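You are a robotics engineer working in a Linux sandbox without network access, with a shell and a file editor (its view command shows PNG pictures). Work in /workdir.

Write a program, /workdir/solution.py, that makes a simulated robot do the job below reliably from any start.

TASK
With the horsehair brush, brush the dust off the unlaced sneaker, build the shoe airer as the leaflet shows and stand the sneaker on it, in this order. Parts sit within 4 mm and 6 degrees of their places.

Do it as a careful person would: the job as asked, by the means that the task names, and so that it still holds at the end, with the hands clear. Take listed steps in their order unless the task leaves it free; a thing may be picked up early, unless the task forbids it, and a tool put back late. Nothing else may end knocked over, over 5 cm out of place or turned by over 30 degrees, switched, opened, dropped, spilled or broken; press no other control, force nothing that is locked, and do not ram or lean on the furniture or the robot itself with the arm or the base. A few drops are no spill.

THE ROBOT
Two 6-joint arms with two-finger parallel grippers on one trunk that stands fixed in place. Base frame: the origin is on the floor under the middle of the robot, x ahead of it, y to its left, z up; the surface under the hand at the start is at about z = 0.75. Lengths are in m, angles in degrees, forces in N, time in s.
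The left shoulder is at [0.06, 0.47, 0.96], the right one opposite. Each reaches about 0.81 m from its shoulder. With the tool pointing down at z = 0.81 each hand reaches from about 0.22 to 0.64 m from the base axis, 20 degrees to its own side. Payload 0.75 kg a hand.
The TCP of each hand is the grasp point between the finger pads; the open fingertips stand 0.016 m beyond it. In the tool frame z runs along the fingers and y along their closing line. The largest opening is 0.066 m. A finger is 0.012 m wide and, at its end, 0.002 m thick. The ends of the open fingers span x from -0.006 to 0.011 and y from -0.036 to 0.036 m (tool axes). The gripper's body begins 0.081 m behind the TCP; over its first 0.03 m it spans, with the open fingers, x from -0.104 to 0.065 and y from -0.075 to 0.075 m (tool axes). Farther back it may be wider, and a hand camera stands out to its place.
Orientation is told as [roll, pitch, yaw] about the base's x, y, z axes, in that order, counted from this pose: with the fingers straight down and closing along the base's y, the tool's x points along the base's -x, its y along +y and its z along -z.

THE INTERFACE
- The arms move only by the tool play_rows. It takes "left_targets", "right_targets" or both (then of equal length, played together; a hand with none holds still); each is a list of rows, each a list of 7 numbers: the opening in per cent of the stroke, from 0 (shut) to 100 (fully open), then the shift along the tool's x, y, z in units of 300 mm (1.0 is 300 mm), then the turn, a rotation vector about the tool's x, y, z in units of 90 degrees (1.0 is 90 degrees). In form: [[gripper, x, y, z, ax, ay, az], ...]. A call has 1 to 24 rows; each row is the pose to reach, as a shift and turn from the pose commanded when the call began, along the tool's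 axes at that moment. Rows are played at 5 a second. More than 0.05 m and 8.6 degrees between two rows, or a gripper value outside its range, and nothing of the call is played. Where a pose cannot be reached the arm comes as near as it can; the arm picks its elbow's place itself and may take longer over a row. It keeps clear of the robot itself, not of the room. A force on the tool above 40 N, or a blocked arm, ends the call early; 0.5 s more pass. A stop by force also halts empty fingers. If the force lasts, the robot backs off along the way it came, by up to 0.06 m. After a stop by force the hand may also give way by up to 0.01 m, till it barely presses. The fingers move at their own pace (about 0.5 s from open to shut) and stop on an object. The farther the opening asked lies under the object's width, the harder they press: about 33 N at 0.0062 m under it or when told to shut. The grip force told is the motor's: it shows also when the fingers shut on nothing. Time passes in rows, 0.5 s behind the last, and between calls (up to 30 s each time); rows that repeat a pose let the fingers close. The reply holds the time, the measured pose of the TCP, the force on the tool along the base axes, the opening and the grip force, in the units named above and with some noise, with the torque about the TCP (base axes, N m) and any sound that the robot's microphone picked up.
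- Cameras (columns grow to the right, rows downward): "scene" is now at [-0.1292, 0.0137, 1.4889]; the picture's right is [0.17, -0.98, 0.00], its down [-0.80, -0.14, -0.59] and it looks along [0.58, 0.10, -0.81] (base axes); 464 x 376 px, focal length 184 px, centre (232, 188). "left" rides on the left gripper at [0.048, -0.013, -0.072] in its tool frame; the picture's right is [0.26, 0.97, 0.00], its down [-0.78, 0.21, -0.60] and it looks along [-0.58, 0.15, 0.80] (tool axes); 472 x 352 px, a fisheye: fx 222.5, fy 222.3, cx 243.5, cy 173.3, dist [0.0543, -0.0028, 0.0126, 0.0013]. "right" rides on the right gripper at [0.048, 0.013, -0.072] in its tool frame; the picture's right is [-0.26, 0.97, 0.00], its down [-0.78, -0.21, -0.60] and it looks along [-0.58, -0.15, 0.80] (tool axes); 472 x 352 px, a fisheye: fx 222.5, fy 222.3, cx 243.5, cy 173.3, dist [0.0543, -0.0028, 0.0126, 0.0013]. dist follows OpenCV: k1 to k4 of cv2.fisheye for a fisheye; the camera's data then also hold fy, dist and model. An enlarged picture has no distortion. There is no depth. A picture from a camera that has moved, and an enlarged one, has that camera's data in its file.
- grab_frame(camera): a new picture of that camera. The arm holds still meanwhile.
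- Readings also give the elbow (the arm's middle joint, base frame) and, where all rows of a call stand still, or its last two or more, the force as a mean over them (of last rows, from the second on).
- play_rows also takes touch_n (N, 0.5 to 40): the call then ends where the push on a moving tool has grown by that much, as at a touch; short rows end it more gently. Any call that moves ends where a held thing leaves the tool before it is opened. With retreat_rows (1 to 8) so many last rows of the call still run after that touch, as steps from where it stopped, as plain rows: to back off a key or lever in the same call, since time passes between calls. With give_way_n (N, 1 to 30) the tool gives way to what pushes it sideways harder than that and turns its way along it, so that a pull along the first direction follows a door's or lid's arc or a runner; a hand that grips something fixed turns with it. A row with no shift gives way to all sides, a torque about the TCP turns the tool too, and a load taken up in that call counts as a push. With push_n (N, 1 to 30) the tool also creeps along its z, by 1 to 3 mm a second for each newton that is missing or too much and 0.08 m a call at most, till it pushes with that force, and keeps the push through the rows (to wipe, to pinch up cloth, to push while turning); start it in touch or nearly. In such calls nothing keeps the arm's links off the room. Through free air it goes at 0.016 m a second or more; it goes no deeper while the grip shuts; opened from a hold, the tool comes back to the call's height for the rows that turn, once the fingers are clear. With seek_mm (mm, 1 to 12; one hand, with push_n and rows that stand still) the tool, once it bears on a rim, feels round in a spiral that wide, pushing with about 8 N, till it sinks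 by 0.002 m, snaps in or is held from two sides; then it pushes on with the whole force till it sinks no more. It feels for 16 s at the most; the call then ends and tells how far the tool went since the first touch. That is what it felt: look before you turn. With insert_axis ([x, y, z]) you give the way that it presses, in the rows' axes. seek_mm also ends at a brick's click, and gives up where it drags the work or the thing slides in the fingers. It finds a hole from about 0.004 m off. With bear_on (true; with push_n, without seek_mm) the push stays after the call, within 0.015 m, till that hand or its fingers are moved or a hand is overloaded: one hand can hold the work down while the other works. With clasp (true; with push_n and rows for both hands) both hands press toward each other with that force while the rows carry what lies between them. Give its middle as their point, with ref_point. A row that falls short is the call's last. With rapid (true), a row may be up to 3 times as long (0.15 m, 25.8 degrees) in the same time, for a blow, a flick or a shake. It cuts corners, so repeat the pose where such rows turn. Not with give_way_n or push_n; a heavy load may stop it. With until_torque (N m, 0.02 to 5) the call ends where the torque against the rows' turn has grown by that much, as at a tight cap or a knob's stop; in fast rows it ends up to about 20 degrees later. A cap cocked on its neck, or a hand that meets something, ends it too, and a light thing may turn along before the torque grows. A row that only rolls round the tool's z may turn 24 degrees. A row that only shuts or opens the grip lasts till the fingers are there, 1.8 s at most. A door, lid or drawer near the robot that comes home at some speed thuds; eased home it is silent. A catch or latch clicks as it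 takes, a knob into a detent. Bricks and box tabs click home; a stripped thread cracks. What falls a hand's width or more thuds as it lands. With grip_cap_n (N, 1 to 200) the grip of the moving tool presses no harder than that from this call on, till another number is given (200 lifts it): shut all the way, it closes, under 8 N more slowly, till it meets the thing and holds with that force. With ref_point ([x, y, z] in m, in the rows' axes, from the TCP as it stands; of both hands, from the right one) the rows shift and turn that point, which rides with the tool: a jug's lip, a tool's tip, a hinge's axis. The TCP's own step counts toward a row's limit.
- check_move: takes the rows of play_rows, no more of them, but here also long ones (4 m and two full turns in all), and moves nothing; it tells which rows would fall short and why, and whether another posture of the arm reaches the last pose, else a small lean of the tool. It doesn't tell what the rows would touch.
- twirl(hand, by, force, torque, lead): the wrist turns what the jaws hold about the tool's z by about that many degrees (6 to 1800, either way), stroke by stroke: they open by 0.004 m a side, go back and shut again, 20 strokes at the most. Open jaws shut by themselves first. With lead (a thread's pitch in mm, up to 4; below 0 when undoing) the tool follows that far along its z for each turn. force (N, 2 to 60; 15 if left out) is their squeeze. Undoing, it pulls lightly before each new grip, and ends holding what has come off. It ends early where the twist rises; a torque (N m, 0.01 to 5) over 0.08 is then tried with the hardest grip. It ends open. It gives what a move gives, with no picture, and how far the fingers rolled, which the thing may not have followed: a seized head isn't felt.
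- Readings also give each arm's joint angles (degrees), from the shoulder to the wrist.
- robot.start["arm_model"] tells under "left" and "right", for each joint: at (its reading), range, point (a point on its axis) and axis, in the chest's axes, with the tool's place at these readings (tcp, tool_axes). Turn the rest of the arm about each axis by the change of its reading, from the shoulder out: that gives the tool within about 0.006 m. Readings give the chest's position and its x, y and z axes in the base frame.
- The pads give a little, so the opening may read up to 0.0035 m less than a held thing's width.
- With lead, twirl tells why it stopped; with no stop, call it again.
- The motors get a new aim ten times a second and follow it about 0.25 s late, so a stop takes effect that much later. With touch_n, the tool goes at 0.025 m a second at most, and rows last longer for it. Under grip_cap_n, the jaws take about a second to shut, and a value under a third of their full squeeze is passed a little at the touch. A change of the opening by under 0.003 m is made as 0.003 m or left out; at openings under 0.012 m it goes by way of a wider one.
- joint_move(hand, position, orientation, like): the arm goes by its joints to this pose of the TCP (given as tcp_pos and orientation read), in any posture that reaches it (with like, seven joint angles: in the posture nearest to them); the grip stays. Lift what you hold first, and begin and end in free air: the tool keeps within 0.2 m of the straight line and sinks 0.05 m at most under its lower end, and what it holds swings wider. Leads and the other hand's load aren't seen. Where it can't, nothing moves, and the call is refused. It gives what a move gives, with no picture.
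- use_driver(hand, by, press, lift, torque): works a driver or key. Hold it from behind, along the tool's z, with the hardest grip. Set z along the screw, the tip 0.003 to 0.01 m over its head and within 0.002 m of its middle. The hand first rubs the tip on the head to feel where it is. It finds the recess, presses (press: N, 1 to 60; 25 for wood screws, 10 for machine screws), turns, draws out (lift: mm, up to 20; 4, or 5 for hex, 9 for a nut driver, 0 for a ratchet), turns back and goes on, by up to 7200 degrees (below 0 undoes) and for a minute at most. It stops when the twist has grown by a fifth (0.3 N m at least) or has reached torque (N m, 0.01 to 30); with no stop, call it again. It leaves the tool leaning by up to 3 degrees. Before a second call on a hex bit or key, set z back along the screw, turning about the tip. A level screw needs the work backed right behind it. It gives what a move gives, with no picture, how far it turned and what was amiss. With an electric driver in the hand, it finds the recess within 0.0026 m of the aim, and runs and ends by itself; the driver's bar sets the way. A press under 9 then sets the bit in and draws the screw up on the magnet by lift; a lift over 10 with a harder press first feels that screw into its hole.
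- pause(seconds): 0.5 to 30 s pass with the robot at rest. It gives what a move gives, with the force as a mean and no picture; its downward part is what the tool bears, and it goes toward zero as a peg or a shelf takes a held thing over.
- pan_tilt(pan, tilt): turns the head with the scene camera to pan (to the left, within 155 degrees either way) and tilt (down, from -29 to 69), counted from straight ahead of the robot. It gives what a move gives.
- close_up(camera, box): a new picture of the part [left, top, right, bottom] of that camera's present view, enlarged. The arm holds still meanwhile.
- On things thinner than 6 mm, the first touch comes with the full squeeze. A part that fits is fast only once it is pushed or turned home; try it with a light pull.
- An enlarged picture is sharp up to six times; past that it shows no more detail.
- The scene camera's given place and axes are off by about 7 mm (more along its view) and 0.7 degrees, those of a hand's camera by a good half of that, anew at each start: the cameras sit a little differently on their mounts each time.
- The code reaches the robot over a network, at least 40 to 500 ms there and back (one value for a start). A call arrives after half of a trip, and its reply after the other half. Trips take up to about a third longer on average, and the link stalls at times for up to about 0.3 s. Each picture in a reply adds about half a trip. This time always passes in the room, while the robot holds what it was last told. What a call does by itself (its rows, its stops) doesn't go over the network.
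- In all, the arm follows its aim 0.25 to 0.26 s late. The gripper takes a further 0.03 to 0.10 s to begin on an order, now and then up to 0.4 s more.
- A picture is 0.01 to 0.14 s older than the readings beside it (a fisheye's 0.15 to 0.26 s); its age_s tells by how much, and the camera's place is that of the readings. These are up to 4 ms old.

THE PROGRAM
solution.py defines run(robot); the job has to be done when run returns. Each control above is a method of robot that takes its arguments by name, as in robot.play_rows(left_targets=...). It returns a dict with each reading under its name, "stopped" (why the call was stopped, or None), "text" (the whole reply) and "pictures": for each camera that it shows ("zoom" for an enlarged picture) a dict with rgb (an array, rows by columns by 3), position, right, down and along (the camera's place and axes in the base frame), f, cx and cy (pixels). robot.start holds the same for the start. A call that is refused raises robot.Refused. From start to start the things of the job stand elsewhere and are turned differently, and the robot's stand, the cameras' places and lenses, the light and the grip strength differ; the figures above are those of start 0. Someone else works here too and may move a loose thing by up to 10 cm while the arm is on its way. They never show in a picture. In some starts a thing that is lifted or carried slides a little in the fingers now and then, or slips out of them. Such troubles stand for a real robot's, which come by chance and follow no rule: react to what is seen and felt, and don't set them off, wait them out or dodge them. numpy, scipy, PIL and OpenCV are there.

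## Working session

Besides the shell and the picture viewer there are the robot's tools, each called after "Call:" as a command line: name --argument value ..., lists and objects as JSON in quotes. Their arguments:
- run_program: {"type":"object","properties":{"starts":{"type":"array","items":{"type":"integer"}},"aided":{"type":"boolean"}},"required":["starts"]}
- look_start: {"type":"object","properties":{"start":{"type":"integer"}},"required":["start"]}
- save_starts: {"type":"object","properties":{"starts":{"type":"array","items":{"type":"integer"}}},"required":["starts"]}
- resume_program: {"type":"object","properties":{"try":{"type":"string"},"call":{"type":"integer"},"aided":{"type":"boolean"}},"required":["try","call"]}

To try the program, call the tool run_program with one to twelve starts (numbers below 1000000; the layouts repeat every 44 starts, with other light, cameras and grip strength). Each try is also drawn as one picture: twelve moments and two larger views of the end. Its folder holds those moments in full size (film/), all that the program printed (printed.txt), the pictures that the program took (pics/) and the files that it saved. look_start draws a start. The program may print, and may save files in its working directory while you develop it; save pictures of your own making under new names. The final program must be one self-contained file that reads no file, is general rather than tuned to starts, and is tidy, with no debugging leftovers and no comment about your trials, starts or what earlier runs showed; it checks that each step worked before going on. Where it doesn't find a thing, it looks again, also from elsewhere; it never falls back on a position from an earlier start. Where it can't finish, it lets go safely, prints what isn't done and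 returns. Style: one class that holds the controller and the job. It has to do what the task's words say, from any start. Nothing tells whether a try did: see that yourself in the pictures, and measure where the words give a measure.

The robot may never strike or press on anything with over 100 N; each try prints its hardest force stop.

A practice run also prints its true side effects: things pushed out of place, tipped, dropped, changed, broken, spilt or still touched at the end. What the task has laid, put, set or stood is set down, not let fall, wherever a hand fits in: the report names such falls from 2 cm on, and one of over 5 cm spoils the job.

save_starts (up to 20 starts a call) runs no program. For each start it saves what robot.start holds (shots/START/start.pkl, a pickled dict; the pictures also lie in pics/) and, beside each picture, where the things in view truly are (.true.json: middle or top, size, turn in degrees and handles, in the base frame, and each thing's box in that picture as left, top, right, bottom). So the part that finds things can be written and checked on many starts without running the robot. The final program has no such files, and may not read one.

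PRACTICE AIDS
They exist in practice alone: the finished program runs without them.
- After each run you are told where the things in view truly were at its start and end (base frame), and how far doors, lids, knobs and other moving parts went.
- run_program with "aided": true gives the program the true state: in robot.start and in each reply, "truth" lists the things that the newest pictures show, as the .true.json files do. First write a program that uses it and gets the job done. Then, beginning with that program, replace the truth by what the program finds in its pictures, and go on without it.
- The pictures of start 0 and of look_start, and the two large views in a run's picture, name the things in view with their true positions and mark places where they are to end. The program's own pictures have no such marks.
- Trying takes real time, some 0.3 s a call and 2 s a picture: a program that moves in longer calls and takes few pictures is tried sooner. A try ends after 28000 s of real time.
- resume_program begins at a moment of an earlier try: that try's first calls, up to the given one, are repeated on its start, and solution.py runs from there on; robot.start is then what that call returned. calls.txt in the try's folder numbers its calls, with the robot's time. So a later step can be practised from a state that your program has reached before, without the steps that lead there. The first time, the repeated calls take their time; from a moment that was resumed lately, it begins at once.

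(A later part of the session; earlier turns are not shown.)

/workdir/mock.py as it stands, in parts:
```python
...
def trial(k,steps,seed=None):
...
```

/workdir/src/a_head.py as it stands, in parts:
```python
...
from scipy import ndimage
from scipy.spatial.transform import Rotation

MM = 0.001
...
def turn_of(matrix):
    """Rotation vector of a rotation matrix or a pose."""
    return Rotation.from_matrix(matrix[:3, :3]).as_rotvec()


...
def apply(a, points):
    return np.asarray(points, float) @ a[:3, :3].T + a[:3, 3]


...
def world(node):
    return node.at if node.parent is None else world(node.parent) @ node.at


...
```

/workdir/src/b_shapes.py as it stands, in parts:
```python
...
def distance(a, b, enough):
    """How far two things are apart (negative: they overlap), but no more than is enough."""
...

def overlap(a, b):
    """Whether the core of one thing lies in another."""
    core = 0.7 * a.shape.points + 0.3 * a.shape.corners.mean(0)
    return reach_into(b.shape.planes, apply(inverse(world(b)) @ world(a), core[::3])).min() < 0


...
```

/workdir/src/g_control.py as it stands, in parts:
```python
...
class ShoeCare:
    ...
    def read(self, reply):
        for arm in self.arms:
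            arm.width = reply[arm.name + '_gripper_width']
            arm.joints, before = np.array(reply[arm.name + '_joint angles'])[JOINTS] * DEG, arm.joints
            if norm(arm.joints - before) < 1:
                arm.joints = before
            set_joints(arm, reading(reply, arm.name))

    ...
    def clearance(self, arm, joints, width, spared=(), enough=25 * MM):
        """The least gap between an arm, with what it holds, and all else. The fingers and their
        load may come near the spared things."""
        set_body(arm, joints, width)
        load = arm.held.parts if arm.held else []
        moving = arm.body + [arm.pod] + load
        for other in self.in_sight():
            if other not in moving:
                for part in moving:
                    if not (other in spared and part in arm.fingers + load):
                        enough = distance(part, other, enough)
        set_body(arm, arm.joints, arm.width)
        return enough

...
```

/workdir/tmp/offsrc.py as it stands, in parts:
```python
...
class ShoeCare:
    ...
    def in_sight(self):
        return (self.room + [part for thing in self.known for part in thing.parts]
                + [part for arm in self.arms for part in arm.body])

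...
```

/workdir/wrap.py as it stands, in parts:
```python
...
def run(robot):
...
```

```bash
cd /workdir && cat src/i_handle.py src/j_brush.py src/k_job.py src/z_run.py
```

```text
    # ------------------------------------------------------------ places

    def slot(self, k):
        return [make_place(shift((2 * k - 1) * SLOT_X, 0, SLOT_FLOOR), self.foot, SLIDE_IN)]

    def notch(self, k):
        """Where a bar lies in a pair of notches, either way round."""
        ends = [apply(inverse(world(self.foot)) @ world(side), np.r_[0, NOTCHES[k]] * MM)
                for side in self.sides]
        yaw = math.atan2(*(ends[1] - ends[0])[1::-1]) / DEG
        middle = shift(0, (ends[0][1] + ends[1][1]) / 2, SLOT_FLOOR + NOTCHES[k][1] * MM)
        return [make_place(middle @ spin(z=yaw + flip), self.foot, DROP_IN) for flip in (0, 180)]

    def perch(self):
        """Where the sneaker stands: toe up the slope of the slats, heel at the heel stop."""
        return [make_place(shift(0, -33.6 * MM, 72.9 * MM) @ spin(y=-7.85, z=-90), self.foot)]

    def brush_places(self):
        """Where the brush was, and near enough to that for a hand that hardly reaches."""
        home = world(self.brush.home)
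        return self.vacant(self.brush, [
            make_place(shift(x, y) @ home, None, [step @ lean for step in LAY_DOWN],
                       cost + math.hypot(x, y) / 0.01)
            for x, y in ((0, 0), (-0.012, 0), (-0.025, 0), (-0.015, -0.02), (-0.015, 0.02))
            for cost, lean in BRUSH_LEANS[:5]])

    def shelves(self, thing):
        """Where a thing may wait for another hand or another grasp."""
        if thing is self.sneaker:
            return self.vacant(thing, [
                make_place(shift(x, y, -BOARD_THICKNESS) @ spin(z=yaw), self.board, cost=5 * (x - y + 0.05))
                for x in (0.19, 0.22) for y in (0.14, 0.18, 0.22) for yaw in (-105, -90, -75, 75, 90, 105)])
        if thing is self.brush:
            return [make_place(shift(0, y, SLOT_FLOOR) @ spin(z=yaw), self.foot)
                    for y in (-0.06, 0, 0.06) for yaw in (-110, -90, -70, 70, 90, 110)]
        if thing in self.sides:
            return []
        flat = [make_place(shift(-0.02, -0.175) @ spin(z=yaw), self.board) for yaw in (0, 180)]
        return self.vacant(thing, flat + [place for k in range(1, 6) for place in self.notch(k)],
                           [self.board] + self.sides)

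    def vacant(self, thing, places, supports=()):
        """The places at which a thing is clear of all others, and of the brush's own place."""
        others = [other for other in self.known if other is not thing and other not in supports]
        if self.brush.home and thing is not self.brush:
            others.append(frame(None, self.brush.home, self.brush.shape))
        return [place for place in places if all(
            distance(frame(None, place, part.shape), other, 9 * MM) > 8 * MM
            for part in thing.parts[:2] for other in others)]

    # ------------------------------------------------------------ planning

    def strain(self, arm, thing, at, grasp):
        """The cost of having a hand at a thing that stands at some pose; infinite if it can't."""
        tool = at @ grasp
        joints = joints_for(arm, tool)
        if joints is None or joints_for(arm, shift(z=0.045) @ tool) is None:
            return math.inf
        before = arm.held, thing.parent, thing.at
        arm.held, thing.parent, thing.at = None, None, at
        room = self.clearance(arm, joints, thing.gape, [self.table, self.board] + thing.parts, 15 * MM)
        arm.held, thing.parent, thing.at = before
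        if room < 2 * MM:
            return math.inf
        return 30 * MM / room - 2 + max(0, stretch(arm, tool) - 0.57) / 0.015 + abs(joints[5]) / 2

    def holds(self, thing, start, arms, grasps):
        """The ways to get hold of a thing at a pose, or where it is if none is given. Each comes
        with the least that it can cost, the cheapest first."""
        for arm in arms:
            if start is None and arm.held is thing:
                return [(0, arm, Record(at=inverse(arm.hold.at @ thing.at), leans=[]))]
        free = [arm for arm in arms if arm.held is None or arm.held is thing]
        return sorted(((grasp.cost + 2 * self.shunned.count(grasp), arm, grasp)
                       for arm in free for grasp in grasps or thing.grasps), key=lambda way: way[0])

    def plan(self, thing, places, arms, grasps=None, start=None):
        """The cheapest way for one hand to take a thing to one of some places, or just to take it."""
        best = Record(cost=math.inf)
        holds, start = self.holds(thing, start, arms, grasps), world(thing) if start is None else start
        goals = [(place, world(place) @ place.entry[-1])
                 for place in sorted(places, key=lambda place: place.cost) if place.cost < math.inf]
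        for least, arm, grasp in holds:
            near = [(place, goal) for place, goal in goals if within_reach(arm, goal @ grasp.at)]
            if places and not (near and least + near[0][0].cost < best.cost - 0.5):
                continue
            cost, lean = math.inf if grasp.leans else 0, None
            for more, tilt in grasp.leans:
                if least + more < min(cost, best.cost - 0.5):
                    total = least + more + self.strain(arm, thing, start @ tilt, grasp.at)
                    cost, lean = (total, tilt) if total < cost else (cost, lean)
            for place, goal in near or [(None, None)]:
                total = cost
                if place and cost + place.cost < best.cost - 0.5:
                    total += place.cost + self.strain(arm, thing, goal, grasp.at)
                    total += norm(turn_of(goal @ inverse(start))) / 3
                elif place:
                    break
                if total < best.cost:
                    best = Record(cost=total, arm=arm, grasp=grasp, lean=lean, place=place)
        return best

    # ------------------------------------------------------------ handling

    def watch(self, arm, thing):
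        """Measure a thing that a hand is about to take."""
        view = self.view_of(thing, 40 * MM) if thing is self.sneaker else self.hand_view(arm)
        if not self.measure([view], [thing], [(thing, spread([2, 2, 0.3], [0.2, 0.2, 1.5]))], arm, least=0.68):
            raise RuntimeError('the %s is not where it was' % thing.name)

    def watch_load(self, arm, place=None):
        """Measure how a thing sits in the fingers, and where the hand and the airer are.
        Returns the last picture."""
        thing = arm.held
        self.check_load(arm)
        views = [] if thing is self.sneaker else [self.hand_view(arm)]
        if place or not views:
            views.append(self.view_of(thing, 30 * MM if place else 5 * MM))
        things, loose = [thing], [(arm.hold, thing.play)]
        if place and place.parent is self.foot:
            things.append(self.foot)
            loose.append((self.foot, spread([1, 1, 0], [0, 0, 0.4])))
        for scale, tries, least in ((1, 24, 0.75), (4, 96, 0.75), (1, 24, 0.55)):
            if self.measure(views, things, [(node, scale * doubt) for node, doubt in loose], arm, tries, least):
                return views[-1]
        raise RuntimeError('the %s has shifted in the fingers' % thing.name)

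    def has_load(self, arm):
        return abs(arm.width - arm.held.width) < 5 * MM

    def check_load(self, arm):
        if not self.has_load(arm):
            raise RuntimeError('the %s is not in the fingers' % arm.held.name)

    def tool_for(self, arm, at):
        """The tool's pose that brings a hand's load to a pose."""
        return at @ inverse(arm.hold.at @ arm.held.at)

    def pick(self, thing, way):
        arm, self.grasp = way.arm, way.grasp

        def above(height):
            return shift(z=height) @ world(thing) @ way.lean @ way.grasp.at

        arm.opening = thing.gape
        self.travel(arm, drawn_in(arm, above(thing.depth + 0.03)))
        self.watch(arm, thing)
        self.go(arm, above(thing.depth + 0.008), pace=10 * MM)
        self.watch(arm, thing)
        self.go(arm, above(thing.depth + 0.002), above(0), pace=6 * MM)
        if norm(gap(arm.tool.at, above(0))[:3]) > 3 * MM:
            self.go(arm, above(0))
        if norm(gap(arm.tool.at, above(0))[:3]) > 6 * MM:
            raise RuntimeError('the fingers met something beside the %s' % thing.name)
        self.grip(arm, 0, 2)
        arm.origin = make_place(thing.at, thing.parent, [step @ way.lean for step in DROP_IN])
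        arm.held, thing.parent, thing.at, arm.hold.at = thing, arm.hold, inverse(way.grasp.at), np.eye(4)
        self.check_load(arm)
        thing.home = thing.home or arm.origin
        self.lift(arm, 0.03)

    def put(self, arm, place):
        """Lower the load into a place, and let go once it is down."""
        thing = arm.held

        def way_in(aside=0):
            return [self.tool_for(arm, world(place) @ shift(aside, aside) @ step) for step in place.entry]

        self.travel(arm, drawn_in(arm, shift(z=0.025) @ way_in()[0]))
        for aside in np.array([0, 0, 1, -1, 0, 1.8, -1.8]) * MM:
            self.watch_load(arm, place)
            self.go(arm, way_in(aside)[0])
            self.watch_load(arm, place)
            self.go(arm, *way_in(aside)[1:], pace=3.5 * MM)
            self.watch_load(arm, place)
            if misplaced(thing, world(place) @ place.entry[-1])[2] < thing.slack + 3 * MM:
                return self.release(arm, place)
            self.lift(arm, 0.03)
        raise RuntimeError('the %s does not go into its place' % thing.name)

    def release(self, arm, place):
        thing, arm.held = arm.held, None
        thing.parent, thing.at = place.parent, place.at
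        self.grip(arm, thing.gape)
        self.lift(arm, thing.depth + 0.02, 10 * MM)
        self.park(arm)
        self.refresh(thing)

    def carry(self, thing, way):
        if way.cost == math.inf:
            raise RuntimeError('no hand can take the %s where it is to go' % thing.name)
        if way.arm.held is not thing:
            self.pick(thing, way)
        if way.place:
            self.put(way.arm, way.place)

    def shelve(self, thing, places, arms, grasps=None):
        """Set a thing down where one of the given hands can take it on as is asked."""
        shelves = self.shelves(thing)
        for shelf in shelves:
            shelf.cost += self.plan(thing, places, arms, grasps, world(shelf)).cost
        self.carry(thing, self.plan(thing, shelves, self.arms) if shelves else Record(cost=math.inf))

    def bring(self, thing, places, arms, grasps=None):
        """Take a thing to one of some places, or with none given just take it; by way of a shelf
        if one grasp can't do that."""
        if all(arm.held is not thing for arm in self.arms):
            self.refresh(thing)
        way = self.plan(thing, places, arms, grasps)
        if way.cost == math.inf:
            self.shelve(thing, places, arms, grasps)
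            way = self.plan(thing, places, arms, grasps)
        self.carry(thing, way)
        return way

    # ------------------------------------------------------------ brushing

    def brush_corners(self, at, brush, patch, depth):
        """The right tool's poses along a patch's zigzag, with the sneaker at some pose."""
        return [self.tool_for(self.arms[1], at @ shift(*point) @ brush)
                for point in patch.points - depth * patch.normals]

    def stations(self, patch):
        """Where to hold the sneaker, low over the foot, and how to hold the brush to a patch:
        the ways that the left hand reaches, each with a cost."""
        left, middle = self.arms[0], world(self.foot)[:3, 3]
        facing = spin(z=-math.atan2(*patch.axes[1::-1, 2]) / DEG)
        for tilt, heading, x, y, z in itertools.product((0, 15), range(135, 271, 15), (-0.04, 0.03),
                                                        (-0.04, 0.03), (0.045, 0.1)):
            at = spin(y=-tilt, z=heading) @ facing
            at = shift(*middle + (x, y, z - apply(at, self.sneaker.corners)[:, 2].min())) @ at
            joints = joints_for(left, self.tool_for(left, at))
            if joints is not None:
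                cost = tilt / 30 + abs(heading - 200) / 60 + 15 * z + effort(left, joints)
                for more, brush in brush_poses(patch):
                    yield cost + more, at, joints, brush

    def station(self, patch):
        """The best of them in which both hands have room."""
        (left, right), best = self.arms, (math.inf, None, None)
        for cost, at, joints, brush in sorted(self.stations(patch), key=lambda way: way[0]):
            if cost + 1 > best[0]:
                break
            corners = self.brush_corners(at, brush, patch, 0)
            ends = [corners[k] for k in {*patch.points.argmin(0), *patch.points.argmax(0)}]
            ends.append(shift(*STAND_OFF * at[:3, :3] @ patch.axes[:, 2]) @ corners[0])
            postures = list(itertools.takewhile(lambda q: q is not None, (joints_for(right, end) for end in ends)))
            if len(postures) < len(ends) or np.ptp(postures, axis=0).max() > 0.8:
                continue
            cost += max(effort(right, posture) for posture in postures)
            if cost < best[0] and self.clearance(left, joints, left.width) > 15 * MM:
                set_body(left, joints, left.width)
                if all(self.clearance(right, posture, right.width, self.sneaker.parts) > 12 * MM
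                       for posture in postures):
                    best = (cost, at, brush)
                set_body(left, left.joints, left.width)
        if best[0] == math.inf:
            raise RuntimeError('the brush does not reach a part of the sneaker')
        return best[1:]

    def rub(self, patch, brush, depth):
        """Run the bristles over a patch and, a little deeper, back; then take the brush away."""
        right, at = self.arms[1], world(self.sneaker)
        there, back = (self.brush_corners(at, brush, patch, depth + more) for more in (0, 2 * MM))
        clear = shift(*(STAND_OFF + depth) * at[:3, :3] @ patch.axes[:, 2]) @ there[0]
        self.travel(right, clear)
        self.check_load(right)
        self.go(right, *there, *back[::-1], clear, pace=25 * MM)
        self.rest_brush()

    def rest_brush(self):
        right = self.arms[1]
        self.travel(right, drawn_in(right, world(self.board) @ shift(-0.02, -0.31, 0.17) @ DOWN))
        self.check_load(right)

    def hue(self, patch):
        """How blue a patch looks. The dust is beige, so this grows as it comes off."""
        view = self.watch_load(self.arms[0])
        pixels = project(view, apply(world(self.sneaker), patch.spots))[0]
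        colours = sample(cv2.GaussianBlur(view.rgb, (0, 0), 1.5), pixels[None])[0] + 1
        return np.log(colours[:, 2] / colours[:, 0]).mean()

    def clean(self, patch):
        """Brush a patch, each time more firmly, till its hue has changed and changes no more."""
        left, right = self.arms
        self.watch_load(right)
        at, brush = self.station(patch)
        self.travel(left, self.tool_for(left, at))
        self.settle(left)
        hue = self.hue(patch)
        for depth in (8, 10, 12, 14):
            self.rub(patch, brush, depth * MM)
            change = self.hue(patch) - hue
            hue, patch.gain = hue + change, patch.gain + change
            if patch.gain > 0.008 and change < 0.004:
                break
        self.dusty.remove(patch)

    # ------------------------------------------------------------ the job

    def prepare(self):
        """Get the hands out of the way, find the things and calibrate cameras and arms."""
        for arm in self.arms[::-1]:
            self.calibrate_camera(arm)
            self.lift(arm, max(PARKED[arm.name][2, 3] - arm.tool.at[2, 3], 0), 25 * MM)
            self.park(arm)
        self.survey()
        for group, centre, extent in ((self.slats, (0.01, -0.26, 0), (0.1, 0.13)),
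                                      ([self.heel_stop], (0.01, -0.32, 0), (0.1, 0.1)),
                                      ([self.brush], (0.2, -0.1, 0), (0.1, 0.12)),
                                      ([self.sneaker], (0.25, 0.15, 0), (0.12, 0.16))):
            self.find(group, apply(world(self.board), centre), extent)
        for arm in self.arms:
            self.calibrate_arm(arm)

    def brush_sneaker(self):
        """The left hand holds the sneaker by one wall while the right one brushes the other side."""
        left, right = self.arms
        while self.dusty:
            if not right.held:
                self.bring(self.brush, [], [right], BRUSHING_GRASPS)
                self.rest_brush()
            sides = {patch.side for patch in self.dusty}
            grasps = [grasp for side in sides for grasp in PINCHES[-side]]
            if left.held:
                self.shelve(self.sneaker, [], [left], grasps)
            grasp = self.bring(self.sneaker, [], [left], grasps).grasp
            self.watch_load(left)
            for patch in [patch for patch in self.dusty if grasp in PINCHES[-patch.side]]:
                self.clean(patch)
        if left.held:
            self.shelve(self.sneaker, self.perch(), [left])
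        if np.median([patch.gain for patch in self.patches]) < 0.008:
            raise RuntimeError('the sneaker looks as dusty as before')

    def return_brush(self):
        if self.arms[1].held or norm(gap(world(self.brush), world(self.brush.home))[:3]) > 0.04:
            places = self.brush_places()
            if not places:
                raise RuntimeError('the place of the brush is taken')
            self.bring(self.brush, places, self.arms)
        offset = gap(world(self.brush), world(self.brush.home))
        if norm(offset[:3]) > 0.04 or norm(offset[3:]) > 25 * DEG:
            raise RuntimeError('the brush is not back in its place')

    def install(self, group, places):
        """Bring the nearest of some like things to a place, till one sits there."""
        for share in (0.7, 0.7, 0.7, 0.85, 1):
            if any(thing in self.known and sits(thing, places, share) for thing in group):
                return
            if share < 1:
                goal = world(places[0])[:3, 3]
                self.bring(min(group, key=lambda thing: norm(world(thing)[:3, 3] - goal)), places, self.arms)
        raise RuntimeError('the %s does not sit in its place' % group[0].name)

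    def build_airer(self):
        """As the leaflet shows: the sides, the heel stop at their low end, and the five slats."""
        self.refresh(self.foot)
        for k in (1, 0):
            self.install([self.sides[k]], self.slot(k))
        self.install([self.heel_stop], self.notch(0))
        loose = list(self.slats)
        for k in range(1, 6):
            self.install(loose, self.notch(k))
            loose = [slat for slat in loose if not sits(slat, self.notch(k))]

    def stand_sneaker(self):
        self.install([self.sneaker], self.perch())

    def let_go(self, arm):
        """Set down what a hand holds, if need be without seeing it, and park the hand."""
        if arm.held and not self.has_load(arm):
            attach(arm.held, None)
            self.known.remove(arm.held)
            arm.held = None
        if arm.held:
            thing = arm.held
            way = self.plan(thing, [arm.origin] + self.shelves(thing), [arm])
            place = way.place if way.cost < math.inf else arm.origin
            with contextlib.suppress(RuntimeError):
                self.put(arm, place)
            if arm.held:
                steps = [drawn_in(arm, self.tool_for(arm, world(place) @ step)) for step in place.entry]
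                self.travel(arm, drawn_in(arm, shift(z=0.025) @ steps[0]))
                self.go(arm, *steps, pace=4 * MM)
                self.release(arm, place)
        self.park(arm)

    def recover(self):
        """After a mishap: empty and park both hands, and look at everything anew."""
        self.shunned.append(self.grasp)
        for arm in self.arms:
            self.let_go(arm)
        for thing in [thing for thing in self.known if thing is not self.board]:
            with contextlib.suppress(RuntimeError):
                self.refresh(thing)

    def insist(self, step):
        """Do a step, which goes on from wherever it has got to. Returns the trouble, if it lasts."""
        for attempt in range(8):
            try:
                if attempt:
                    self.recover()
                return step()
            except (RuntimeError, self.robot.Refused) as error:
                trouble = str(error)
        return trouble

    def work(self):
        steps = {'finding the things': self.prepare, 'brushing the sneaker': self.brush_sneaker,
                 'putting the brush back': self.return_brush, 'building the airer': self.build_airer,
                 'standing the sneaker on the airer': self.stand_sneaker}
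        for k, step in enumerate(steps.values()):
            trouble = self.insist(step)
            if trouble:
                for arm in self.arms:
                    with contextlib.suppress(RuntimeError, self.robot.Refused):
                        self.let_go(arm)
                print('Stopped, as %s. Not done: %s.' % (trouble, ', '.join(list(steps)[k:])))
                return
        print('The sneaker is brushed and stands on the airer.')


def run(robot):
    ShoeCare(robot).work()
```

```bash
cd /workdir && cat wrap.py x1.py mk.sh ev mock.py mocks.sh ld.py off.py; ls runs tmp
```

```text
# ======== dev wrapper
import pickle, traceback, time as _time
np.set_printoptions(precision=2,suppress=True,linewidth=200)
def mmdeg(g): return np.r_[g[:3]/MM,g[3:]/DEG].round(1)
def P(a): return '(%.0f %.0f %.1f y%.1f)'%(*(a[:3,3]/MM),yaw_of(a))
class Spy:
    def __init__(s,robot): s._r=robot; s.start=robot.start; s.Refused=robot.Refused; s.log=[('start',{},robot.start)]; s.n=0
    def __getattr__(s,name):
        def f(**kw):
            r=getattr(s._r,name)(**kw); s.log.append((name,kw,r)); s.n+=1
            if r.get('stopped'): log('STOP',r['stopped'][:150])
            return r
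        return f
LOG=[]; SPY=[None]
def log(*a): LOG.append('#%d '%SPY[0].n+' '.join(str(x) for x in a))
def truth(r):
    T={}
    for x in r.get('truth') or []: T.setdefault(x['name'],[]).append(x)
    return T
def draw(view,things,wanted=None,s=2,gamma=.7):
    im=(255*(view.rgb[:,:,::-1]/255.)**gamma).astype(np.uint8); im=cv2.resize(im,None,fx=s,fy=s,interpolation=cv2.INTER_CUBIC)
    e=visible_edges(view,things,wanted or things)
    if len(e.points):
      for p,c in zip(project(view,e.points)[0],e.contrast):
        x,y=np.round((p+.5)*s-.5).astype(int); im[y:y+2,x:x+2]=(0,0,255) if norm(c)>.2 else (255,255,0)
    return im
_fit=fit; LAST=[None]
def fit(views,things,wanted,free,tries=1):
    r=_fit(views,things,wanted,free,tries); LAST[0]=(r,wanted); return r
TN={'side':'notched airer side','slat':'airer slat','heel stop':'heel stop','brush':'horsehair brush','sneaker':'unlaced sneaker','foot':'airer foot','board':'airer parts board'}
class Dev(ShoeCare):
    tfoot=None
    def err(s,thing):
        """estimate minus truth, relative to the foot (mm), from the newest picture"""
        for n,kw,r in s.robot.log[:-3:-1] if hasattr(s.robot,'log') else []:
            T=truth(r)
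            if 'airer foot' in T: s.tfoot=T['airer foot'][0]
            if T.get(TN[thing.name]) and s.tfoot:
                c=apply(world(thing),(thing.corners.min(0)+thing.corners.max(0))/2)-world(s.foot)[:3,3]+(0,0,BOARD_TOP)
                f=np.r_[s.tfoot['centre'][:2],0]; t=min(T[TN[thing.name]],key=lambda t:norm(np.array(t['centre'])-f-c)); tc=np.array(t['centre'])-f
                return 'TRUE(%.0f %.0f %.0f y%.0f t%.0f) err(%.1f %.1f %.1f)'%(*tc/MM,t['yaw'],t['tilt'],*(c-tc)/MM)
        return ''
    def measure(self,views,things,loose,arm=None,*a,**kw):
        t0=_time.process_time(); before=[n.at.copy() for n,_ in loose]; tb=arm.tool.at.copy() if arm else None; thing=things[0]
        ok=super().measure(views,things,loose,arm,*a,**kw); n=self.robot.n; r,wanted=LAST[0]
        cnt=['%d/%d'%(r.met[own].sum(),r.count[own].sum()) for own in ([p in t.parts for p in wanted] for t in things)]
        log(' m',thing.name,'OK' if ok else 'BAD',*cnt,'s%.2f'%r.support,P(world(thing)),self.err(thing),'tool%s'%mmdeg(gap(tb,arm.tool.at)) if arm else '',*['%s%s'%(getattr(x,'name',''),mmdeg(gap(b,x.at))) for b,(x,_) in zip(before,loose)][:2],'%.1fs'%(_time.process_time()-t0))
        ims=[draw(v,self.in_sight(),wanted) for v in views]; h=max(i.shape[0] for i in ims)
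        cv2.imwrite('m%04d_%d.jpg'%(n,getattr(self,'_k',0)),np.hstack([np.pad(i,((0,h-i.shape[0]),(0,0),(0,0))) for i in ims]),[1,85]); self._k=getattr(self,'_k',0)+1
        return ok
    def find(s,group,*a):
        log('FIND',group[0].name); super().find(group,*a); log('FOUND',*[P(world(t))+s.err(t) for t in group])
    def pick(s,thing,way):
        log('PICK',thing.name,way.arm.name,'cost %.1f'%way.cost,'grasp',mmdeg(gap(DOWN,way.grasp.at)).round(),'lean %.0f'%(turn_of(way.lean)[0]/DEG),'t=%.0f'%s.clock()); super().pick(thing,way); log(' picked w=%.1f'%(way.arm.width/MM))
    def put(s,arm,place):
        log('PUT',arm.held.name,arm.name,P(inverse(world(s.foot))@world(place))); s._place=place; super().put(arm,place)
    def watch_load(s,arm,place=None):
        v=super().watch_load(arm,place)
        if place: log('  off place',rel(world(place),world(arm.held)),'F',s.force(arm))
        return v
    def release(s,arm,place):
        thing=arm.held; super().release(arm,place); log('RELEASED',thing.name,'off',rel(world(place),world(thing)),'misplaced',(misplaced(thing,world(place))/MM).round(1),s.err(thing),'t=%.0f'%s.clock())
    def last(s,key):
        return next((r[key] for n,kw,r in s.robot.log[::-1] if key in r),0)
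    def clock(s): return s.last('clock')
    def force(s,arm): return np.round(s.last(arm.name+'_force')).astype(int)
    def clean(s,patch):
        s._h=[]; super().clean(patch); log('CLEAN',s.patches.index(patch),'gain %.3f'%patch.gain,(np.diff(s._h)*1000).round(),'t=%.0f'%s.clock())
    def hue(s,patch):
        h=super().hue(patch); s._h.append(h); return h
    def recover(s):
        log('RECOVER')
        try: super().recover()
        except Exception as e: log('TROUBLE in recover',repr(e),where(e)); raise
    def insist(s,step):
        def logged():
            try: return step()
            except Exception as e:
                log('TROUBLE',repr(e),where(e),'t=%.0f'%s.clock()); s.troubles=getattr(s,'troubles',0)+1; checkpoint(s,'t%d'%s.troubles)
                if s.troubles>=globals().get('MAX_TROUBLES',99): raise KeyboardInterrupt
                raise
        checkpoint(s,step.__name__); return super().insist(logged)
def where(e): return '<'.join(f.name for f in traceback.extract_tb(e.__traceback__)[:0:-1])
def checkpoint(s,name):
    pickle.dump({k:v for k,v in s.__dict__.items() if k!='robot'},open('cp_%s.pkl'%name,'wb')); log('CHECKPOINT',name)
def renew(s):
    """give a checkpoint's things the present shapes and kinds"""
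    for ts,shapes,kind in (([s.board],[BOARD,CLEATS],FIXTURE_KIND),([s.foot],[FOOT],FIXTURE_KIND),(s.sides,[SIDE],SIDE_KIND),([s.heel_stop],[HEEL_STOP],HEEL_STOP_KIND),(s.slats,[SLAT],SLAT_KIND),([s.brush],BRUSH,BRUSH_KIND),([s.sneaker],SNEAKER,SNEAKER_KIND)):
        for t in ts:
            t.__dict__.update(kind)
            for p,sh in zip(t.parts,shapes): p.shape=sh
    for p,sh in zip(s.room,(TABLE,PLATFORM,KEEP_OUT)): p.shape=sh
    for a in s.arms:
        for p,sh in zip(a.body+[a.pod],FINGERS+KNUCKLES+[PALM,FOREARM,CAMERA_POD]): p.shape=sh
    s.shunned=[]
def shot(name,*views):
    ims=[(255*(v.rgb[:,:,::-1]/255.)**.8).astype(np.uint8) for v in views]; h=max(i.shape[0] for i in ims)
    cv2.imwrite('s_%s.png'%name,np.hstack([np.pad(i,((0,h-i.shape[0]),(0,0),(0,0))) for i in ims]))
def look(s,arm,aim,d,dist,half=.12,off=(-12,0)):
    d=unit(np.array(d,float)); best=None
    for roll in range(0,360,20):
        x=unit(np.cross(d,(0,0,1.))); C=pose(aim-d*dist,np.array([x,np.cross(d,x),d]).T)@spin(z=roll)@spin(*off)
        t=C@inverse(arm.camera.at); q=joints_for(arm,t)
        if q is None or t[2,2]>-.1: continue
        if (best is None or -t[2,2]>best[0]) and s.clearance(arm,q,arm.width)>.022: best=(-t[2,2],t)
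    if not best: log('no look'); return []
    s.travel(arm,best[1]); v=s.hand_view(arm); h=np.array([472,352])*half; c=np.clip(project(v,aim)[0],h,np.array([472,352])-h)
    return [v,make_view(s.robot.close_up(camera=arm.name,box=np.r_[c-h,c+h].tolist())['pictures']['zoom'],arm.camera)]
def tru(s,name):
    for n,kw,r in s.robot.log[::-1]:
        t=truth(r).get(name)
        if t: return [{k:x[k] for k in ('centre','yaw','tilt','foot_top_z') if k in x} for x in t]
def rel(a,b): return mmdeg(gap(np.eye(4),inverse(a)@b))
def run(robot):
    spy=SPY[0]=Spy(robot)
    if 'RESUME' in globals(): s=Dev.__new__(Dev); s.__dict__.update(pickle.load(open(RESUME,'rb'))); s.robot=spy; renew(s)
    else: s=Dev(spy)
    try: experiment(s,truth(robot.start))
    except KeyboardInterrupt: print('too many troubles')
    except Exception: print(traceback.format_exc()); log(traceback.format_exc())
    finally:
        checkpoint(s,'end'); pickle.dump(spy.log,open('log.pkl','wb')); open('dev.txt','w').write('\n'.join(LOG)+'\n')
MAX_TROUBLES=4
def experiment(s,T):
    for step in (s.prepare,s.build_airer,s.stand_sneaker):
        t=s.insist(step)
        if t: print(t); return
#!/bin/bash
# mk.sh [exp]  -> solution.py ; with an experiment file the dev wrapper is appended
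cd /workdir
if [ -n "$1" ]; then cat src/[a-y]_*.py wrap.py $1 > solution.py; else cat src/[a-z]_*.py > solution.py; fi
python3 -m py_compile solution.py && wc -l solution.py
#!/bin/bash
# ev run [from [to]] : events of a run
awk -v a=${2:-0} -v b=${3:-99999} '{n=substr($1,2)+0; if(n>=a&&n<=b)print}' /workdir/runs/$1/dev.txt | grep -E "${G:-PICK|PUT|RELEASED|TROUBLE|FIND|STOP|CLEAN}" | sed -E 's/RuntimeError//; s/  +/ /g; s/\[ /[/g; s/ \]/]/g; s/-0\.( |\])/0\1/g; s/([0-9])\.( |\])/\1\2/g' | cut -c1-${W:-170}
# kinematic mock of the whole job: ./py mock.py layouts...
from off import *
import random
class Mock(ShoeCare):
    t=0; pics=0
    def drive(s,arm,path):
        s.t+=len(path)*.2+.8*(1+len(path)//24); arm.joints=path[-1]; set_body(arm,arm.joints,arm.width)
    def grip(s,arm,o,rows=3): s.t+=1.4; arm.opening=o; arm.width=o if o else s._w
    def settle(s,arm): s.t+=1
    def hand_view(s,arm): s.pics+=1; s.t+=.4
    def view_of(s,*a): s.pics+=1; s.t+=.4; return 1
    def measure(s,*a,**k): s.t+=.4; return True
    def hue(s,p): s.watch_load(s.arms[0]); p.n=getattr(p,'n',0)+1; return .02*(p.n>1)
    def pick(s,thing,way):
        s._w=thing.width; way.arm.width=thing.gape; g=way.grasp.at
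        s.out.append('%s:%s%.0f'%(thing.name[:5],way.arm.name[0].upper(),way.cost)+('/lean%.0f'%(turn_of(way.lean)[0]/DEG) if abs(way.lean[1,2])>.01 else '')); super().pick(thing,way)
    def put(s,arm,place):
        s.out.append('>%.0f,%.0f'%tuple((inverse(world(s.board))@world(place))[:2,3]/MM)); super().put(arm,place)
    def clean(s,p):
        super().clean(p); L=s.arms[0]
        if p.axes[2,2]>.35 and s.slip<14: s.slip+=4; L.hold.at=L.hold.at@L.held.at@shift(-.066,0,.075)@spin(y=4)@shift(.066,0,-.075)@inverse(L.held.at)
        if sum(q.side==p.side for q in s.dusty)==0: s.slip=0
def trial(k,steps,seed=None):
    s=world_of(k); s.__class__=Mock; s.out=[]; s.slip=0; t0=time.process_time()
    if seed is not None:
        r=np.random.default_rng(seed)
        for a in s.arms: a.errors[:6]=r.normal(size=6)*ERRORS[:6]; a.errors[-3:]=r.normal(size=3)*5*MM; put_arm(s,a,PARKED[a.name])
    have=[t for t in s.slats+[s.heel_stop] if t in s.known]
    for t,y in zip(s.slats+[s.heel_stop],(-.17,-.213,-.256,-.299,-.342,-.385)):
        if t not in s.known:
            for y in (-.385,-.342,-.299,-.256,-.213,-.17):
                t.at=world(s.board)@shift(0,y)
                if all(distance(t,o,.02)>.01 for o in have): break
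            s.known.append(t); have.append(t)
    for st in steps:
        t1=s.t
        try:
            if st=='quick_brush': s.dusty=[p for i,p in enumerate(s.patches) if i%8==2]; [setattr(p,'gain',1) for p in s.patches]; s.brush_sneaker()
            else: getattr(s,st)()
            s.out.append('[%.0fs]'%(s.t-t1))
        except RuntimeError as e:
            s.out.append('FAIL %s: %s'%(st,e)); s.out.append(' < '.join(f.name for f in traceback.extract_tb(e.__traceback__)[:0:-1])); pickle.dump({k:v for k,v in s.__dict__.items() if k!='robot'},open('/workdir/tmp/fail%d.pkl'%k,'wb')); break
    print(k,' '.join(s.out),'cpu %.0f pics %d'%(time.process_time()-t0,s.pics),flush=True); return s
if __name__=='__main__':
    steps=[{'b':'brush_sneaker','q':'quick_brush','r':'return_brush','a':'build_airer','s':'stand_sneaker'}[c] for c in sys.argv[1]]
    for k in sys.argv[2:]: trial(int(k),steps,int(k))
#!/bin/bash
# mocks.sh steps layouts... (two processes)
cd /workdir; st=$1; shift; a=(); b=(); i=0
for k in "$@"; do if ((i++%2)); then b+=($k); else a+=($k); fi; done
timeout 560 ./py mock.py $st ${a[@]} > tmp/m0.txt 2>&1 &
sleep 1; timeout 560 ./py mock.py $st ${b[@]} > tmp/m1.txt 2>&1; wait; cat tmp/m0.txt tmp/m1.txt | sort -n | cut -c1-${W:-520}
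from off import *
def load(run,name='end'):
    s=Dev.__new__(Dev); s.__dict__.update(pickle.load(open(f'/workdir/runs/{run}/cp_{name}.pkl','rb'))); r=R0(); SPY[0]=r; s.robot=r; r.log=[]; renew(s); return s
def who(s,arm,joints,width=None,spared=()):
    set_body(arm,joints,width or arm.width); load=arm.held.parts if arm.held else []; mv=arm.body+[arm.pod]+load
    nm=lambda p: getattr(p,'name',None) or getattr(p.parent,'name',None) or [k for k,v in globals().items() if v is p.shape or (isinstance(v,list) and any(x is p.shape for x in v))] or str((p.shape.bounds/MM).round().tolist())
    r=sorted([(round(distance(p,o,.03)/MM,1),str(nm(p)),str(nm(o))) for o in s.in_sight() if o not in mv for p in mv if not (o in spared and p in arm.fingers+load)])[:3]
    set_body(arm,arm.joints,arm.width); return r
def failed(k):
    from mock import Mock
    s=Mock.__new__(Mock); s.__dict__.update(pickle.load(open(f'/workdir/tmp/fail{k}.pkl','rb'))); return s
def why(s,arm,thing,at,grasps=None,n=6):
    out=[]
    for g in sorted(grasps or thing.grasps,key=lambda g:g.cost):
        t=at@g.at; q=joints_for(arm,t); lab=mmdeg(gap(DOWN,g.at)).round().tolist()
        if q is None or joints_for(arm,shift(z=.045)@t) is None: out.append((-100-abs(stretch(arm,t)-.4)/MM,lab,'reach %.0f'%(stretch(arm,t)/MM))); continue
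        b=thing.parent,thing.at,arm.held; thing.parent,thing.at,arm.held=None,at,None; w=who(s,arm,q,thing.gape,[s.table,s.board]+thing.parts); thing.parent,thing.at,arm.held=b
        out.append((float(w[0][0]),lab,w[0][1:]))
    for o in sorted(out,key=lambda o:-o[0])[:n]: print(arm.name,o)
# offline ShoeCare with things at their true places: s=world_of(layout)
import glob,json,pickle,sys,time,warnings; warnings.simplefilter("ignore")
_src=''.join(open(f).read() for f in sorted(glob.glob('/workdir/src/[a-y]_*.py')))+open('/workdir/wrap.py').read()
open('/workdir/tmp/offsrc.py','w').write(_src); exec(compile(_src,'/workdir/tmp/offsrc.py','exec'))
class R0:
    n=0
def put_arm(s,arm,at):
    arm.joints=joints_for(arm,at); set_body(arm,arm.joints,arm.width)
def world_of(k):
    r=R0(); r.start=pickle.load(open(f'/workdir/shots/{k}/start.pkl','rb')); SPY[0]=r; s=ShoeCare(r); T={}
    for f in sorted(glob.glob(f'/workdir/shots/{k}/pics/*.true.json'),key=lambda f:'scene' not in f):
        D={}
        for t in json.load(open(f))['things']: D.setdefault(t['name'],[]).append(t)
        for n,v in D.items():
            if len(v)>len(T.get(n,[])): T[n]=v
    s.board.at=shift(*T['airer foot'][0]['centre'][:2],BOARD_TOP); s.known=[s.board,s.foot]+s.sides
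    for t,x,y in zip(s.known[1:],(0,-.05,.05),(0,.275,.275)): t.parent,t.at=s.board,shift(x,y)
    s.room.append(frame(None,s.board,KEEP_OUT))
    for ts,n,o in ((s.slats,'airer slat',90),([s.heel_stop],'heel stop',90),([s.brush],'horsehair brush',0),([s.sneaker],'unlaced sneaker',0)):
        for t,x in zip(ts,T.get(n,[])): t.at=shift(*x['centre'][:2],.756 if 'a' in n[:1] or n[:4]=='heel' else .75)@spin(z=x['yaw']+o); s.known.append(t)
    for a in s.arms: put_arm(s,a,PARKED[a.name])
    return s
def hold(arm,t,g): arm.held,t.parent,t.at,arm.hold.at=t,arm.hold,inverse(g),np.eye(4); arm.width=arm.opening=t.width
runs:
002_start1
003_start1
004_start11
004_start17
005_start2
006_start0
006_start12
006_start17
006_start4
006_start8
007_start11
008_start0
009_start0
010_start0
011_start3
012_start11
012_start12
013_start17
014_start4
015_start4
016_start12
017_start12
018_start12
019_start12
020_start3
021_start3
022_start3
023_start3
024_start3
025_start44
025_start47
025_start56
025_start63
026_start100
026_start105
026_start88
026_start91

tmp:
a.png
acc.pkl
b.png
cc.py
cc2.py
enh.py
err11.pkl
errs.py
fail12.pkl
fail17.pkl
fail19.pkl
fail3.pkl
lay.py
m0.txt
m1.txt
offsrc.py
q.py
replayed.py
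rp
s1.py
s2.py
snk.pkl
src_before_job
t.py
v1.py
v2.py
v3.py
vox.npy
```

```bash
cd /workdir && cp -r src tmp/src_ctx5 && python3 - <<'E'
import re
def sub(f,a,b,c=1):
    s=open(f).read(); assert a in s,(f,a); open(f,'w').write(s.replace(a,b,c))
sub('src/a_head.py','''    return Rotation.from_matrix(matrix[:3, :3]).as_rotvec()
''','''    axis = (matrix[[2, 0, 1], [1, 2, 0]] - matrix[[1, 2, 0], [2, 0, 1]]) / 2
    sine, cosine = math.hypot(*axis), (matrix[:3, :3].trace() - 1) / 2
    if sine < 1e-3 and cosine < 0:
        return cv2.Rodrigues(matrix[:3, :3])[0].ravel()
    return axis * math.atan2(sine, cosine) / max(sine, 1e-12)
''')
sub('src/a_head.py','from scipy.spatial.transform import Rotation\n','')
sub('src/b_shapes.py','''def overlap(a, b):''','''def bounds_of(things):
    """The lowest and the highest corner of each thing's box along the base's axes."""
    corners = [apply(world(thing), thing.shape.corners) for thing in things]
    return np.array([points.min(0) for points in corners]), np.array([points.max(0) for points in corners])


def overlap(a, b):''')
sub('src/g_control.py','''        for other in self.in_sight():
            if other not in moving:
                for part in moving:
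                    if not (other in spared and part in arm.fingers + load):
                        enough = distance(part, other, enough)
''','''        others = [other for other in self.in_sight() if other not in moving]
        (low, high), (other_low, other_high) = bounds_of(moving), bounds_of(others)
        apart = np.maximum(low[:, None] - other_high, other_low - high[:, None]).max(2)
        for i, j in np.argwhere(apart < enough):
            if enough > 0 and not (others[j] in spared and moving[i] in arm.fingers + load):
                enough = distance(moving[i], others[j], enough)
''')
E
grep -n "Rotation" -r src wrap.py mock.py off.py ld.py; cat > tmp/prof.py <<'E'
import cProfile,pstats,sys
sys.path.insert(0,'/workdir')
import mock
cProfile.run("mock.trial(3,['quick_brush','return_brush','build_airer','stand_sneaker'],3)",'/tmp/prof')
pstats.Stats('/tmp/prof').sort_stats('cumtime').print_stats(28)
E
cat py; time ./py tmp/prof.py | cut -c1-150
```

```text
src/a_head.py:24:    """Rotation matrix of a rotation vector."""
src/a_head.py:29:    """Rotation vector of a rotation matrix or a pose."""
#!/bin/bash
cd /workdir; PYTHONPATH=$PYTHONPATH:/workdir python3 "$@"
3 brush:R1 sneak:L3 >190,220 sneak:L3 >190,220 [222s] >175,-92 [23s] side:L1 >58,0 side:L1 >-58,0 heel :R16/lean-30 >0,110 slat:R8 >0,66 slat:R2 >0,22
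Thu Dec 24 21:31:18 2026    /tmp/prof

         14495691 function calls (14305093 primitive calls) in 100.149 seconds

   Ordered by: cumulative time
   List reduced from 391 to 28 due to restriction <28>

   ncalls  tottime  percall  cumtime  percall filename:lineno(function)
        1    0.000    0.000  100.148  100.148 {built-in method builtins.exec}
        1    0.003    0.003  100.148  100.148 <string>:1(<module>)
        1    0.001    0.001  100.145  100.145 /workdir/mock.py:23(trial)
       63    0.151    0.002   54.322    0.862 /workdir/tmp/offsrc.py:1231(plan)
     3776    0.265    0.000   53.935    0.014 /workdir/tmp/offsrc.py:1207(strain)
       13    0.001    0.000   53.907    4.147 /workdir/tmp/offsrc.py:1358(bring)
        1    0.003    0.003   47.923   47.923 /workdir/tmp/offsrc.py:1470(brush_sneaker)
        9    0.000    0.000   46.006    5.112 /workdir/tmp/offsrc.py:1500(install)
     6572    2.412    0.000   43.700    0.007 /workdir/tmp/offsrc.py:607(solve)
     3312    1.638    0.000   43.657    0.013 /workdir/tmp/offsrc.py:948(clearance)
     7100    0.903    0.000   42.846    0.006 /workdir/tmp/offsrc.py:633(joints_for)
        1    0.000    0.000   42.738   42.738 /workdir/tmp/offsrc.py:1510(build_airer)
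    39672    1.349    0.000   37.650    0.001 /workdir/tmp/offsrc.py:601(true_forward)
    44635   11.061    0.000   33.534    0.001 /workdir/tmp/offsrc.py:584(forward)
       47    0.004    0.000   31.928    0.679 /workdir/tmp/offsrc.py:980(travel)
       47    0.022    0.000   31.826    0.677 /workdir/tmp/offsrc.py:963(route)
        2    0.001    0.001   28.439   14.219 /workdir/tmp/offsrc.py:1351(shelve)
       15    0.001    0.000   27.820    1.855 /workdir/tmp/offsrc.py:1343(carry)
       12    0.004    0.000   22.663    1.889 /workdir/mock.py:17(put)
       12    0.009    0.001   22.658    1.888 /workdir/tmp/offsrc.py:1316(put)
    30032    4.788    0.000   20.914    0.001 /workdir/tmp/offsrc.py:180(distance)
  536/498    0.007    0.000   20.494    0.041 {built-in method builtins.any}
     1734    0.050    0.000   20.482    0.012 /workdir/tmp/offsrc.py:972(<genexpr>)
      311    0.200    0.001   17.753    0.057 /workdir/tmp/offsrc.py:665(path_through)
        2    0.000    0.000   16.073    8.036 /workdir/mock.py:19(clean)
        2    0.001    0.000   16.072    8.036 /workdir/tmp/offsrc.py:1437(clean)
     6793    0.618    0.000   15.404    0.002 /workdir/tmp/offsrc.py:686(set_body)


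real	1m46.174s
user	1m10.081s
sys	0m0.495s
```

```bash
cd /workdir && cat replay.py tmp/errs.py; for r in 026_start105 026_start91; do echo == $r; G='FIND|FOUND|TROUBLE|RELEASED' W=200 ./ev $r 20 | head -30; done
```

```text
# replay.py run exp [snippet]: feed a run's logged replies to the present code
import sys,pickle,glob,os
run_,exp=sys.argv[1:3]
src=''.join(open(f).read() for f in sorted(glob.glob('/workdir/src/[a-y]_*.py')))+open('/workdir/wrap.py').read()+open('/workdir/'+exp).read()
open('/workdir/tmp/replayed.py','w').write(src); exec(compile(src,'/workdir/tmp/replayed.py','exec'))
LG=pickle.load(open(f'/workdir/runs/{run_}/log.pkl','rb'))
class End(Exception): pass
class Fake:
    Refused=KeyError
    def __init__(s): s.start=LG[0][2]; s.i=0
    def __getattr__(s,name):
        def f(**kw):
            s.i+=1
            if s.i>=len(LG) or s.i>STOP or LG[s.i][0]!=name: raise End('log ends/diverges at %d: %s'%(s.i,name))
            return LG[s.i][2]
        return f
STOP=int(os.environ.get('STOP',1e9))
os.makedirs('/workdir/tmp/rp',exist_ok=True); os.chdir('/workdir/tmp/rp'); [os.remove(f) for f in glob.glob('*')]
if os.environ.get('PRE'): exec(os.environ['PRE'])
spy=SPY[0]=Spy(Fake()); s=Dev(spy)
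try: experiment(s,truth(LG[0][2]))
except End as e: print(e)
except Exception: print(traceback.format_exc()[-900:])
print('\n'.join(LOG[-int(os.environ.get('N',30)):]))
if len(sys.argv)>3: exec(sys.argv[3])
import re,sys
for run in sys.argv[1:]:
    line=''; 
    for l in open(f'/workdir/runs/{run}/dev.txt'):
        w=l.split()
        if w[1:2]==['PICK']:
            if line: print(line[:250])
            g=re.search(r'grasp \[(.*?)\] lean (\S+)',l); v=[float(x) for x in g[1].split()]
            line='%s %s %s %s%s l%s:'%(run[-3:],w[0],w[2],'L' if 'left' in l else 'R','F' if abs(v[5])>150 else '',g[2])
        elif 'picked' in l: line+=' |'
        elif ' m ' in l and 'err(' in l and line and 'tool' in l and ('slat' in l[:14] or 'heel' in l[:14]):
            e=[float(x) for x in re.search(r'err\((.*?)\)',l)[1].split()]; line+=' %s%.0f,%.0f'%('!' if 'BAD' in l else '',e[0],e[2])
        elif 'RELEASED' in l and 'TRUE' in l: line+=' => '+re.search(r'TRUE\((.*?)\)',l)[1]
    print(line[:250])
== 026_start105
#20 FOUND (581 -5 750.0 y-86.3)
#20 FIND sneaker
#21 FOUND (647 285 750.0 y89.9)
#57 RELEASED side off [1.2 -0.4 0 0 0 0.2] misplaced [1.7 0.5 0] TRUE(58 -1 798 y-90 t0) err(1.2 0.5 0.9) t=127
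#78 RELEASED side off [0.7 -0.7 0 0 0 0.2] misplaced [1.1 0.7 0] TRUE(-57 -1 798 y-90 t0) err(-0.3 0.3 0.9) t=163
#99 RELEASED heel stop off [1.3 0.8 0 0 0 0.1] misplaced [1.3 0.9 0] TRUE(1 -66 840 y-90 t0) err(0.3 0.2 -0.5) t=214
#119 RELEASED heel stop off [-0.3 -0.2 0 0 0 -0.3] misplaced [0.3 0.6 0] TRUE(0 109 816 y-90 t0) err(-0.4 0.2 -0.8) t=248
#149 FIND slat
#153 FOUND (506 114 756.0 y-89.7)TRUE(5 -67 827 y-90 t0) err(91.8 85.0 -63.6)
#153 RELEASED slat off [97 84.3 -62.6 0 0 -89.8] misplaced [175.7 163.1 62.6] TRUE(5 -67 827 y-90 t0) err(91.8 85.0 -63.6) t=320
#155 TROUBLE ('the slat is not where it was') watch<pick<pick<carry<bring<install<build_airer t=346
#171 TROUBLE ('the slat is not where it was') watch<pick<pick<carry<bring<install<build_airer t=370
#187 TROUBLE ('the slat is not where it was') watch<pick<pick<carry<bring<install<build_airer t=392
#203 TROUBLE ('the slat is not where it was') watch<pick<pick<carry<bring<install<build_airer t=414
== 026_start91
#20 FOUND (487 -110 750.0 y-71.8)
#20 FIND sneaker
#21 FOUND (521 112 750.0 y-85.3)
#57 RELEASED side off [0.4 -0.3 0 0 0 0] misplaced [0.5 0.3 0] TRUE(58 -1 798 y-90 t0) err(0.4 0.8 0.9) t=130
#78 RELEASED side off [-0.3 -0.5 0 0 0 0] misplaced [0.4 0.5 0] TRUE(-58 -1 798 y-90 t0) err(-0.3 0.4 0.9) t=170
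#100 RELEASED heel stop off [1.5 0.9 0 0 0 0] misplaced [1.5 0.9 0] TRUE(2 110 816 y-90 t0) err(-0.8 0.5 -0.8) t=218
#121 RELEASED slat off [-0.1 0.6 0 0 0 -0.3] misplaced [0.1 0.9 0] TRUE(1 66 808 y-90 t0) err(-1.2 0.2 -0.2) t=262
#142 RELEASED slat off [1.4 0.2 0 0 0 -0.2] misplaced [1.4 0.5 0] TRUE(2 22 814 y-90 t0) err(-0.7 -0.2 -0.1) t=299
#163 RELEASED slat off [3.1 0.5 0 0 0 0] misplaced [3.1 0.6 0] TRUE(3 -22 821 y-90 t0) err(0.1 0.1 -1.1) t=335
#235 TROUBLE ('the slat does not go into its place') put<put<carry<bring<install<build_airer t=431
#266 FIND slat
#267 FOUND (411 -12 756.0 y-89.7)TRUE(1 22 814 y-90 t0) err(97.3 -16.1 -50.6)
#267 RELEASED slat off [98.4 115.8 -68.6 0 0 -90] misplaced [177.3 194.7 68.6] TRUE(1 22 814 y-90 t0) err(97.3 -16.1 -50.6) t=471
#270 FIND side
#329 FIND slat
#381 FIND side
#432 TROUBLE ('the side was not found') find<find<refresh<bring<install<build_airer t=1083
#442 FIND side
#493 TROUBLE ('the side was not found') find<find<refresh<bring<install<build_airer t=1290
#503 FIND side
#554 TROUBLE ('the side was not found') find<find<refresh<bring<install<build_airer t=1508
```

```bash
cd /workdir && python3 tmp/errs.py 026_start91; time STOP=200 N=400 ./py replay.py 026_start91 x1.py > tmp/rp91.txt; mkdir -p runs/rp91; cp tmp/rp91.txt runs/rp91/dev.txt; sed -i '1d' runs/rp91/dev.txt; head -1 tmp/rp91.txt; python3 tmp/errs.py rp91
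```

```text
t91 #37 side L l0: | => 58 -1 798 y-90 t0
t91 #58 side L l0: | => -58 -1 798 y-90 t0
t91 #79 heel R l-30: 0,-0 0,-0 | -1,0 -1,0 -1,-0 => 2 110 816 y-90 t0
t91 #101 slat R l0: 1,0 1,0 | -1,0 -1,0 -1,-0 => 1 66 808 y-90 t0
t91 #122 slat R l0: -1,0 -1,0 | -0,0 -0,-0 -0,0 => 2 22 814 y-90 t0
t91 #143 slat R l0: -0,0 2,1 | -0,1 -2,2 -1,1 => 3 -22 821 y-90 t0
t91 #164 slat R l0: -0,-1 -0,-0 | -1,0 -4,4 -5,5 -5,5 -5,4 -5,5 -5,5 -5,5 -5,4 -5,4 -5,4 -5,4 -4,5 -4,5 -6,4 -5,4 -6,4 -4,4 -3,4 -4,4 -4,3 -1,3 -2,3 -2,2 -2,2 -2,3 -2,2 -2,2 !-2,2 -3,3 -2,2 => 1 22 814 y-90 t0
log ends/diverges at 182: play_rows
p91 #37 side L l0: | => 58 -1 798 y-90 t0
p91 #58 side L l0: | => -58 -1 798 y-90 t0
p91 #79 heel R l-30: 0,-0 0,-0 | -1,0 -0,-0 -1,-1 => 2 110 816 y-90 t0
p91 #101 slat R l0: 1,0 1,0 | -0,-0 -1,0 -1,-0 => 1 66 808 y-90 t0
p91 #122 slat R l0: -1,0 -1,0 | 0,0 -0,-0 -0,0 => 2 22 814 y-90 t0
p91 #143 slat R l0: 0,0 2,0 | 1,-1 -0,-1 0,0 => 3 -22 821 y-90 t0
p91 #164 slat R l0: 0,-1 0,-1 | 1,-2 0,-0 -1,0/workdir/tmp/replayed.py:1662: DeprecationWarning: Pickle, copy, and deepcopy support will be removed from itertools in Python 3.14.
  pickle.dump({k:v for k,v in s.__dict__.items() if k!='robot'},open('cp_%s.pkl'%name,'wb')); log('CHECKPOINT',name)

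real	2m16.282s
user	2m8.558s
sys	0m0.965s
```

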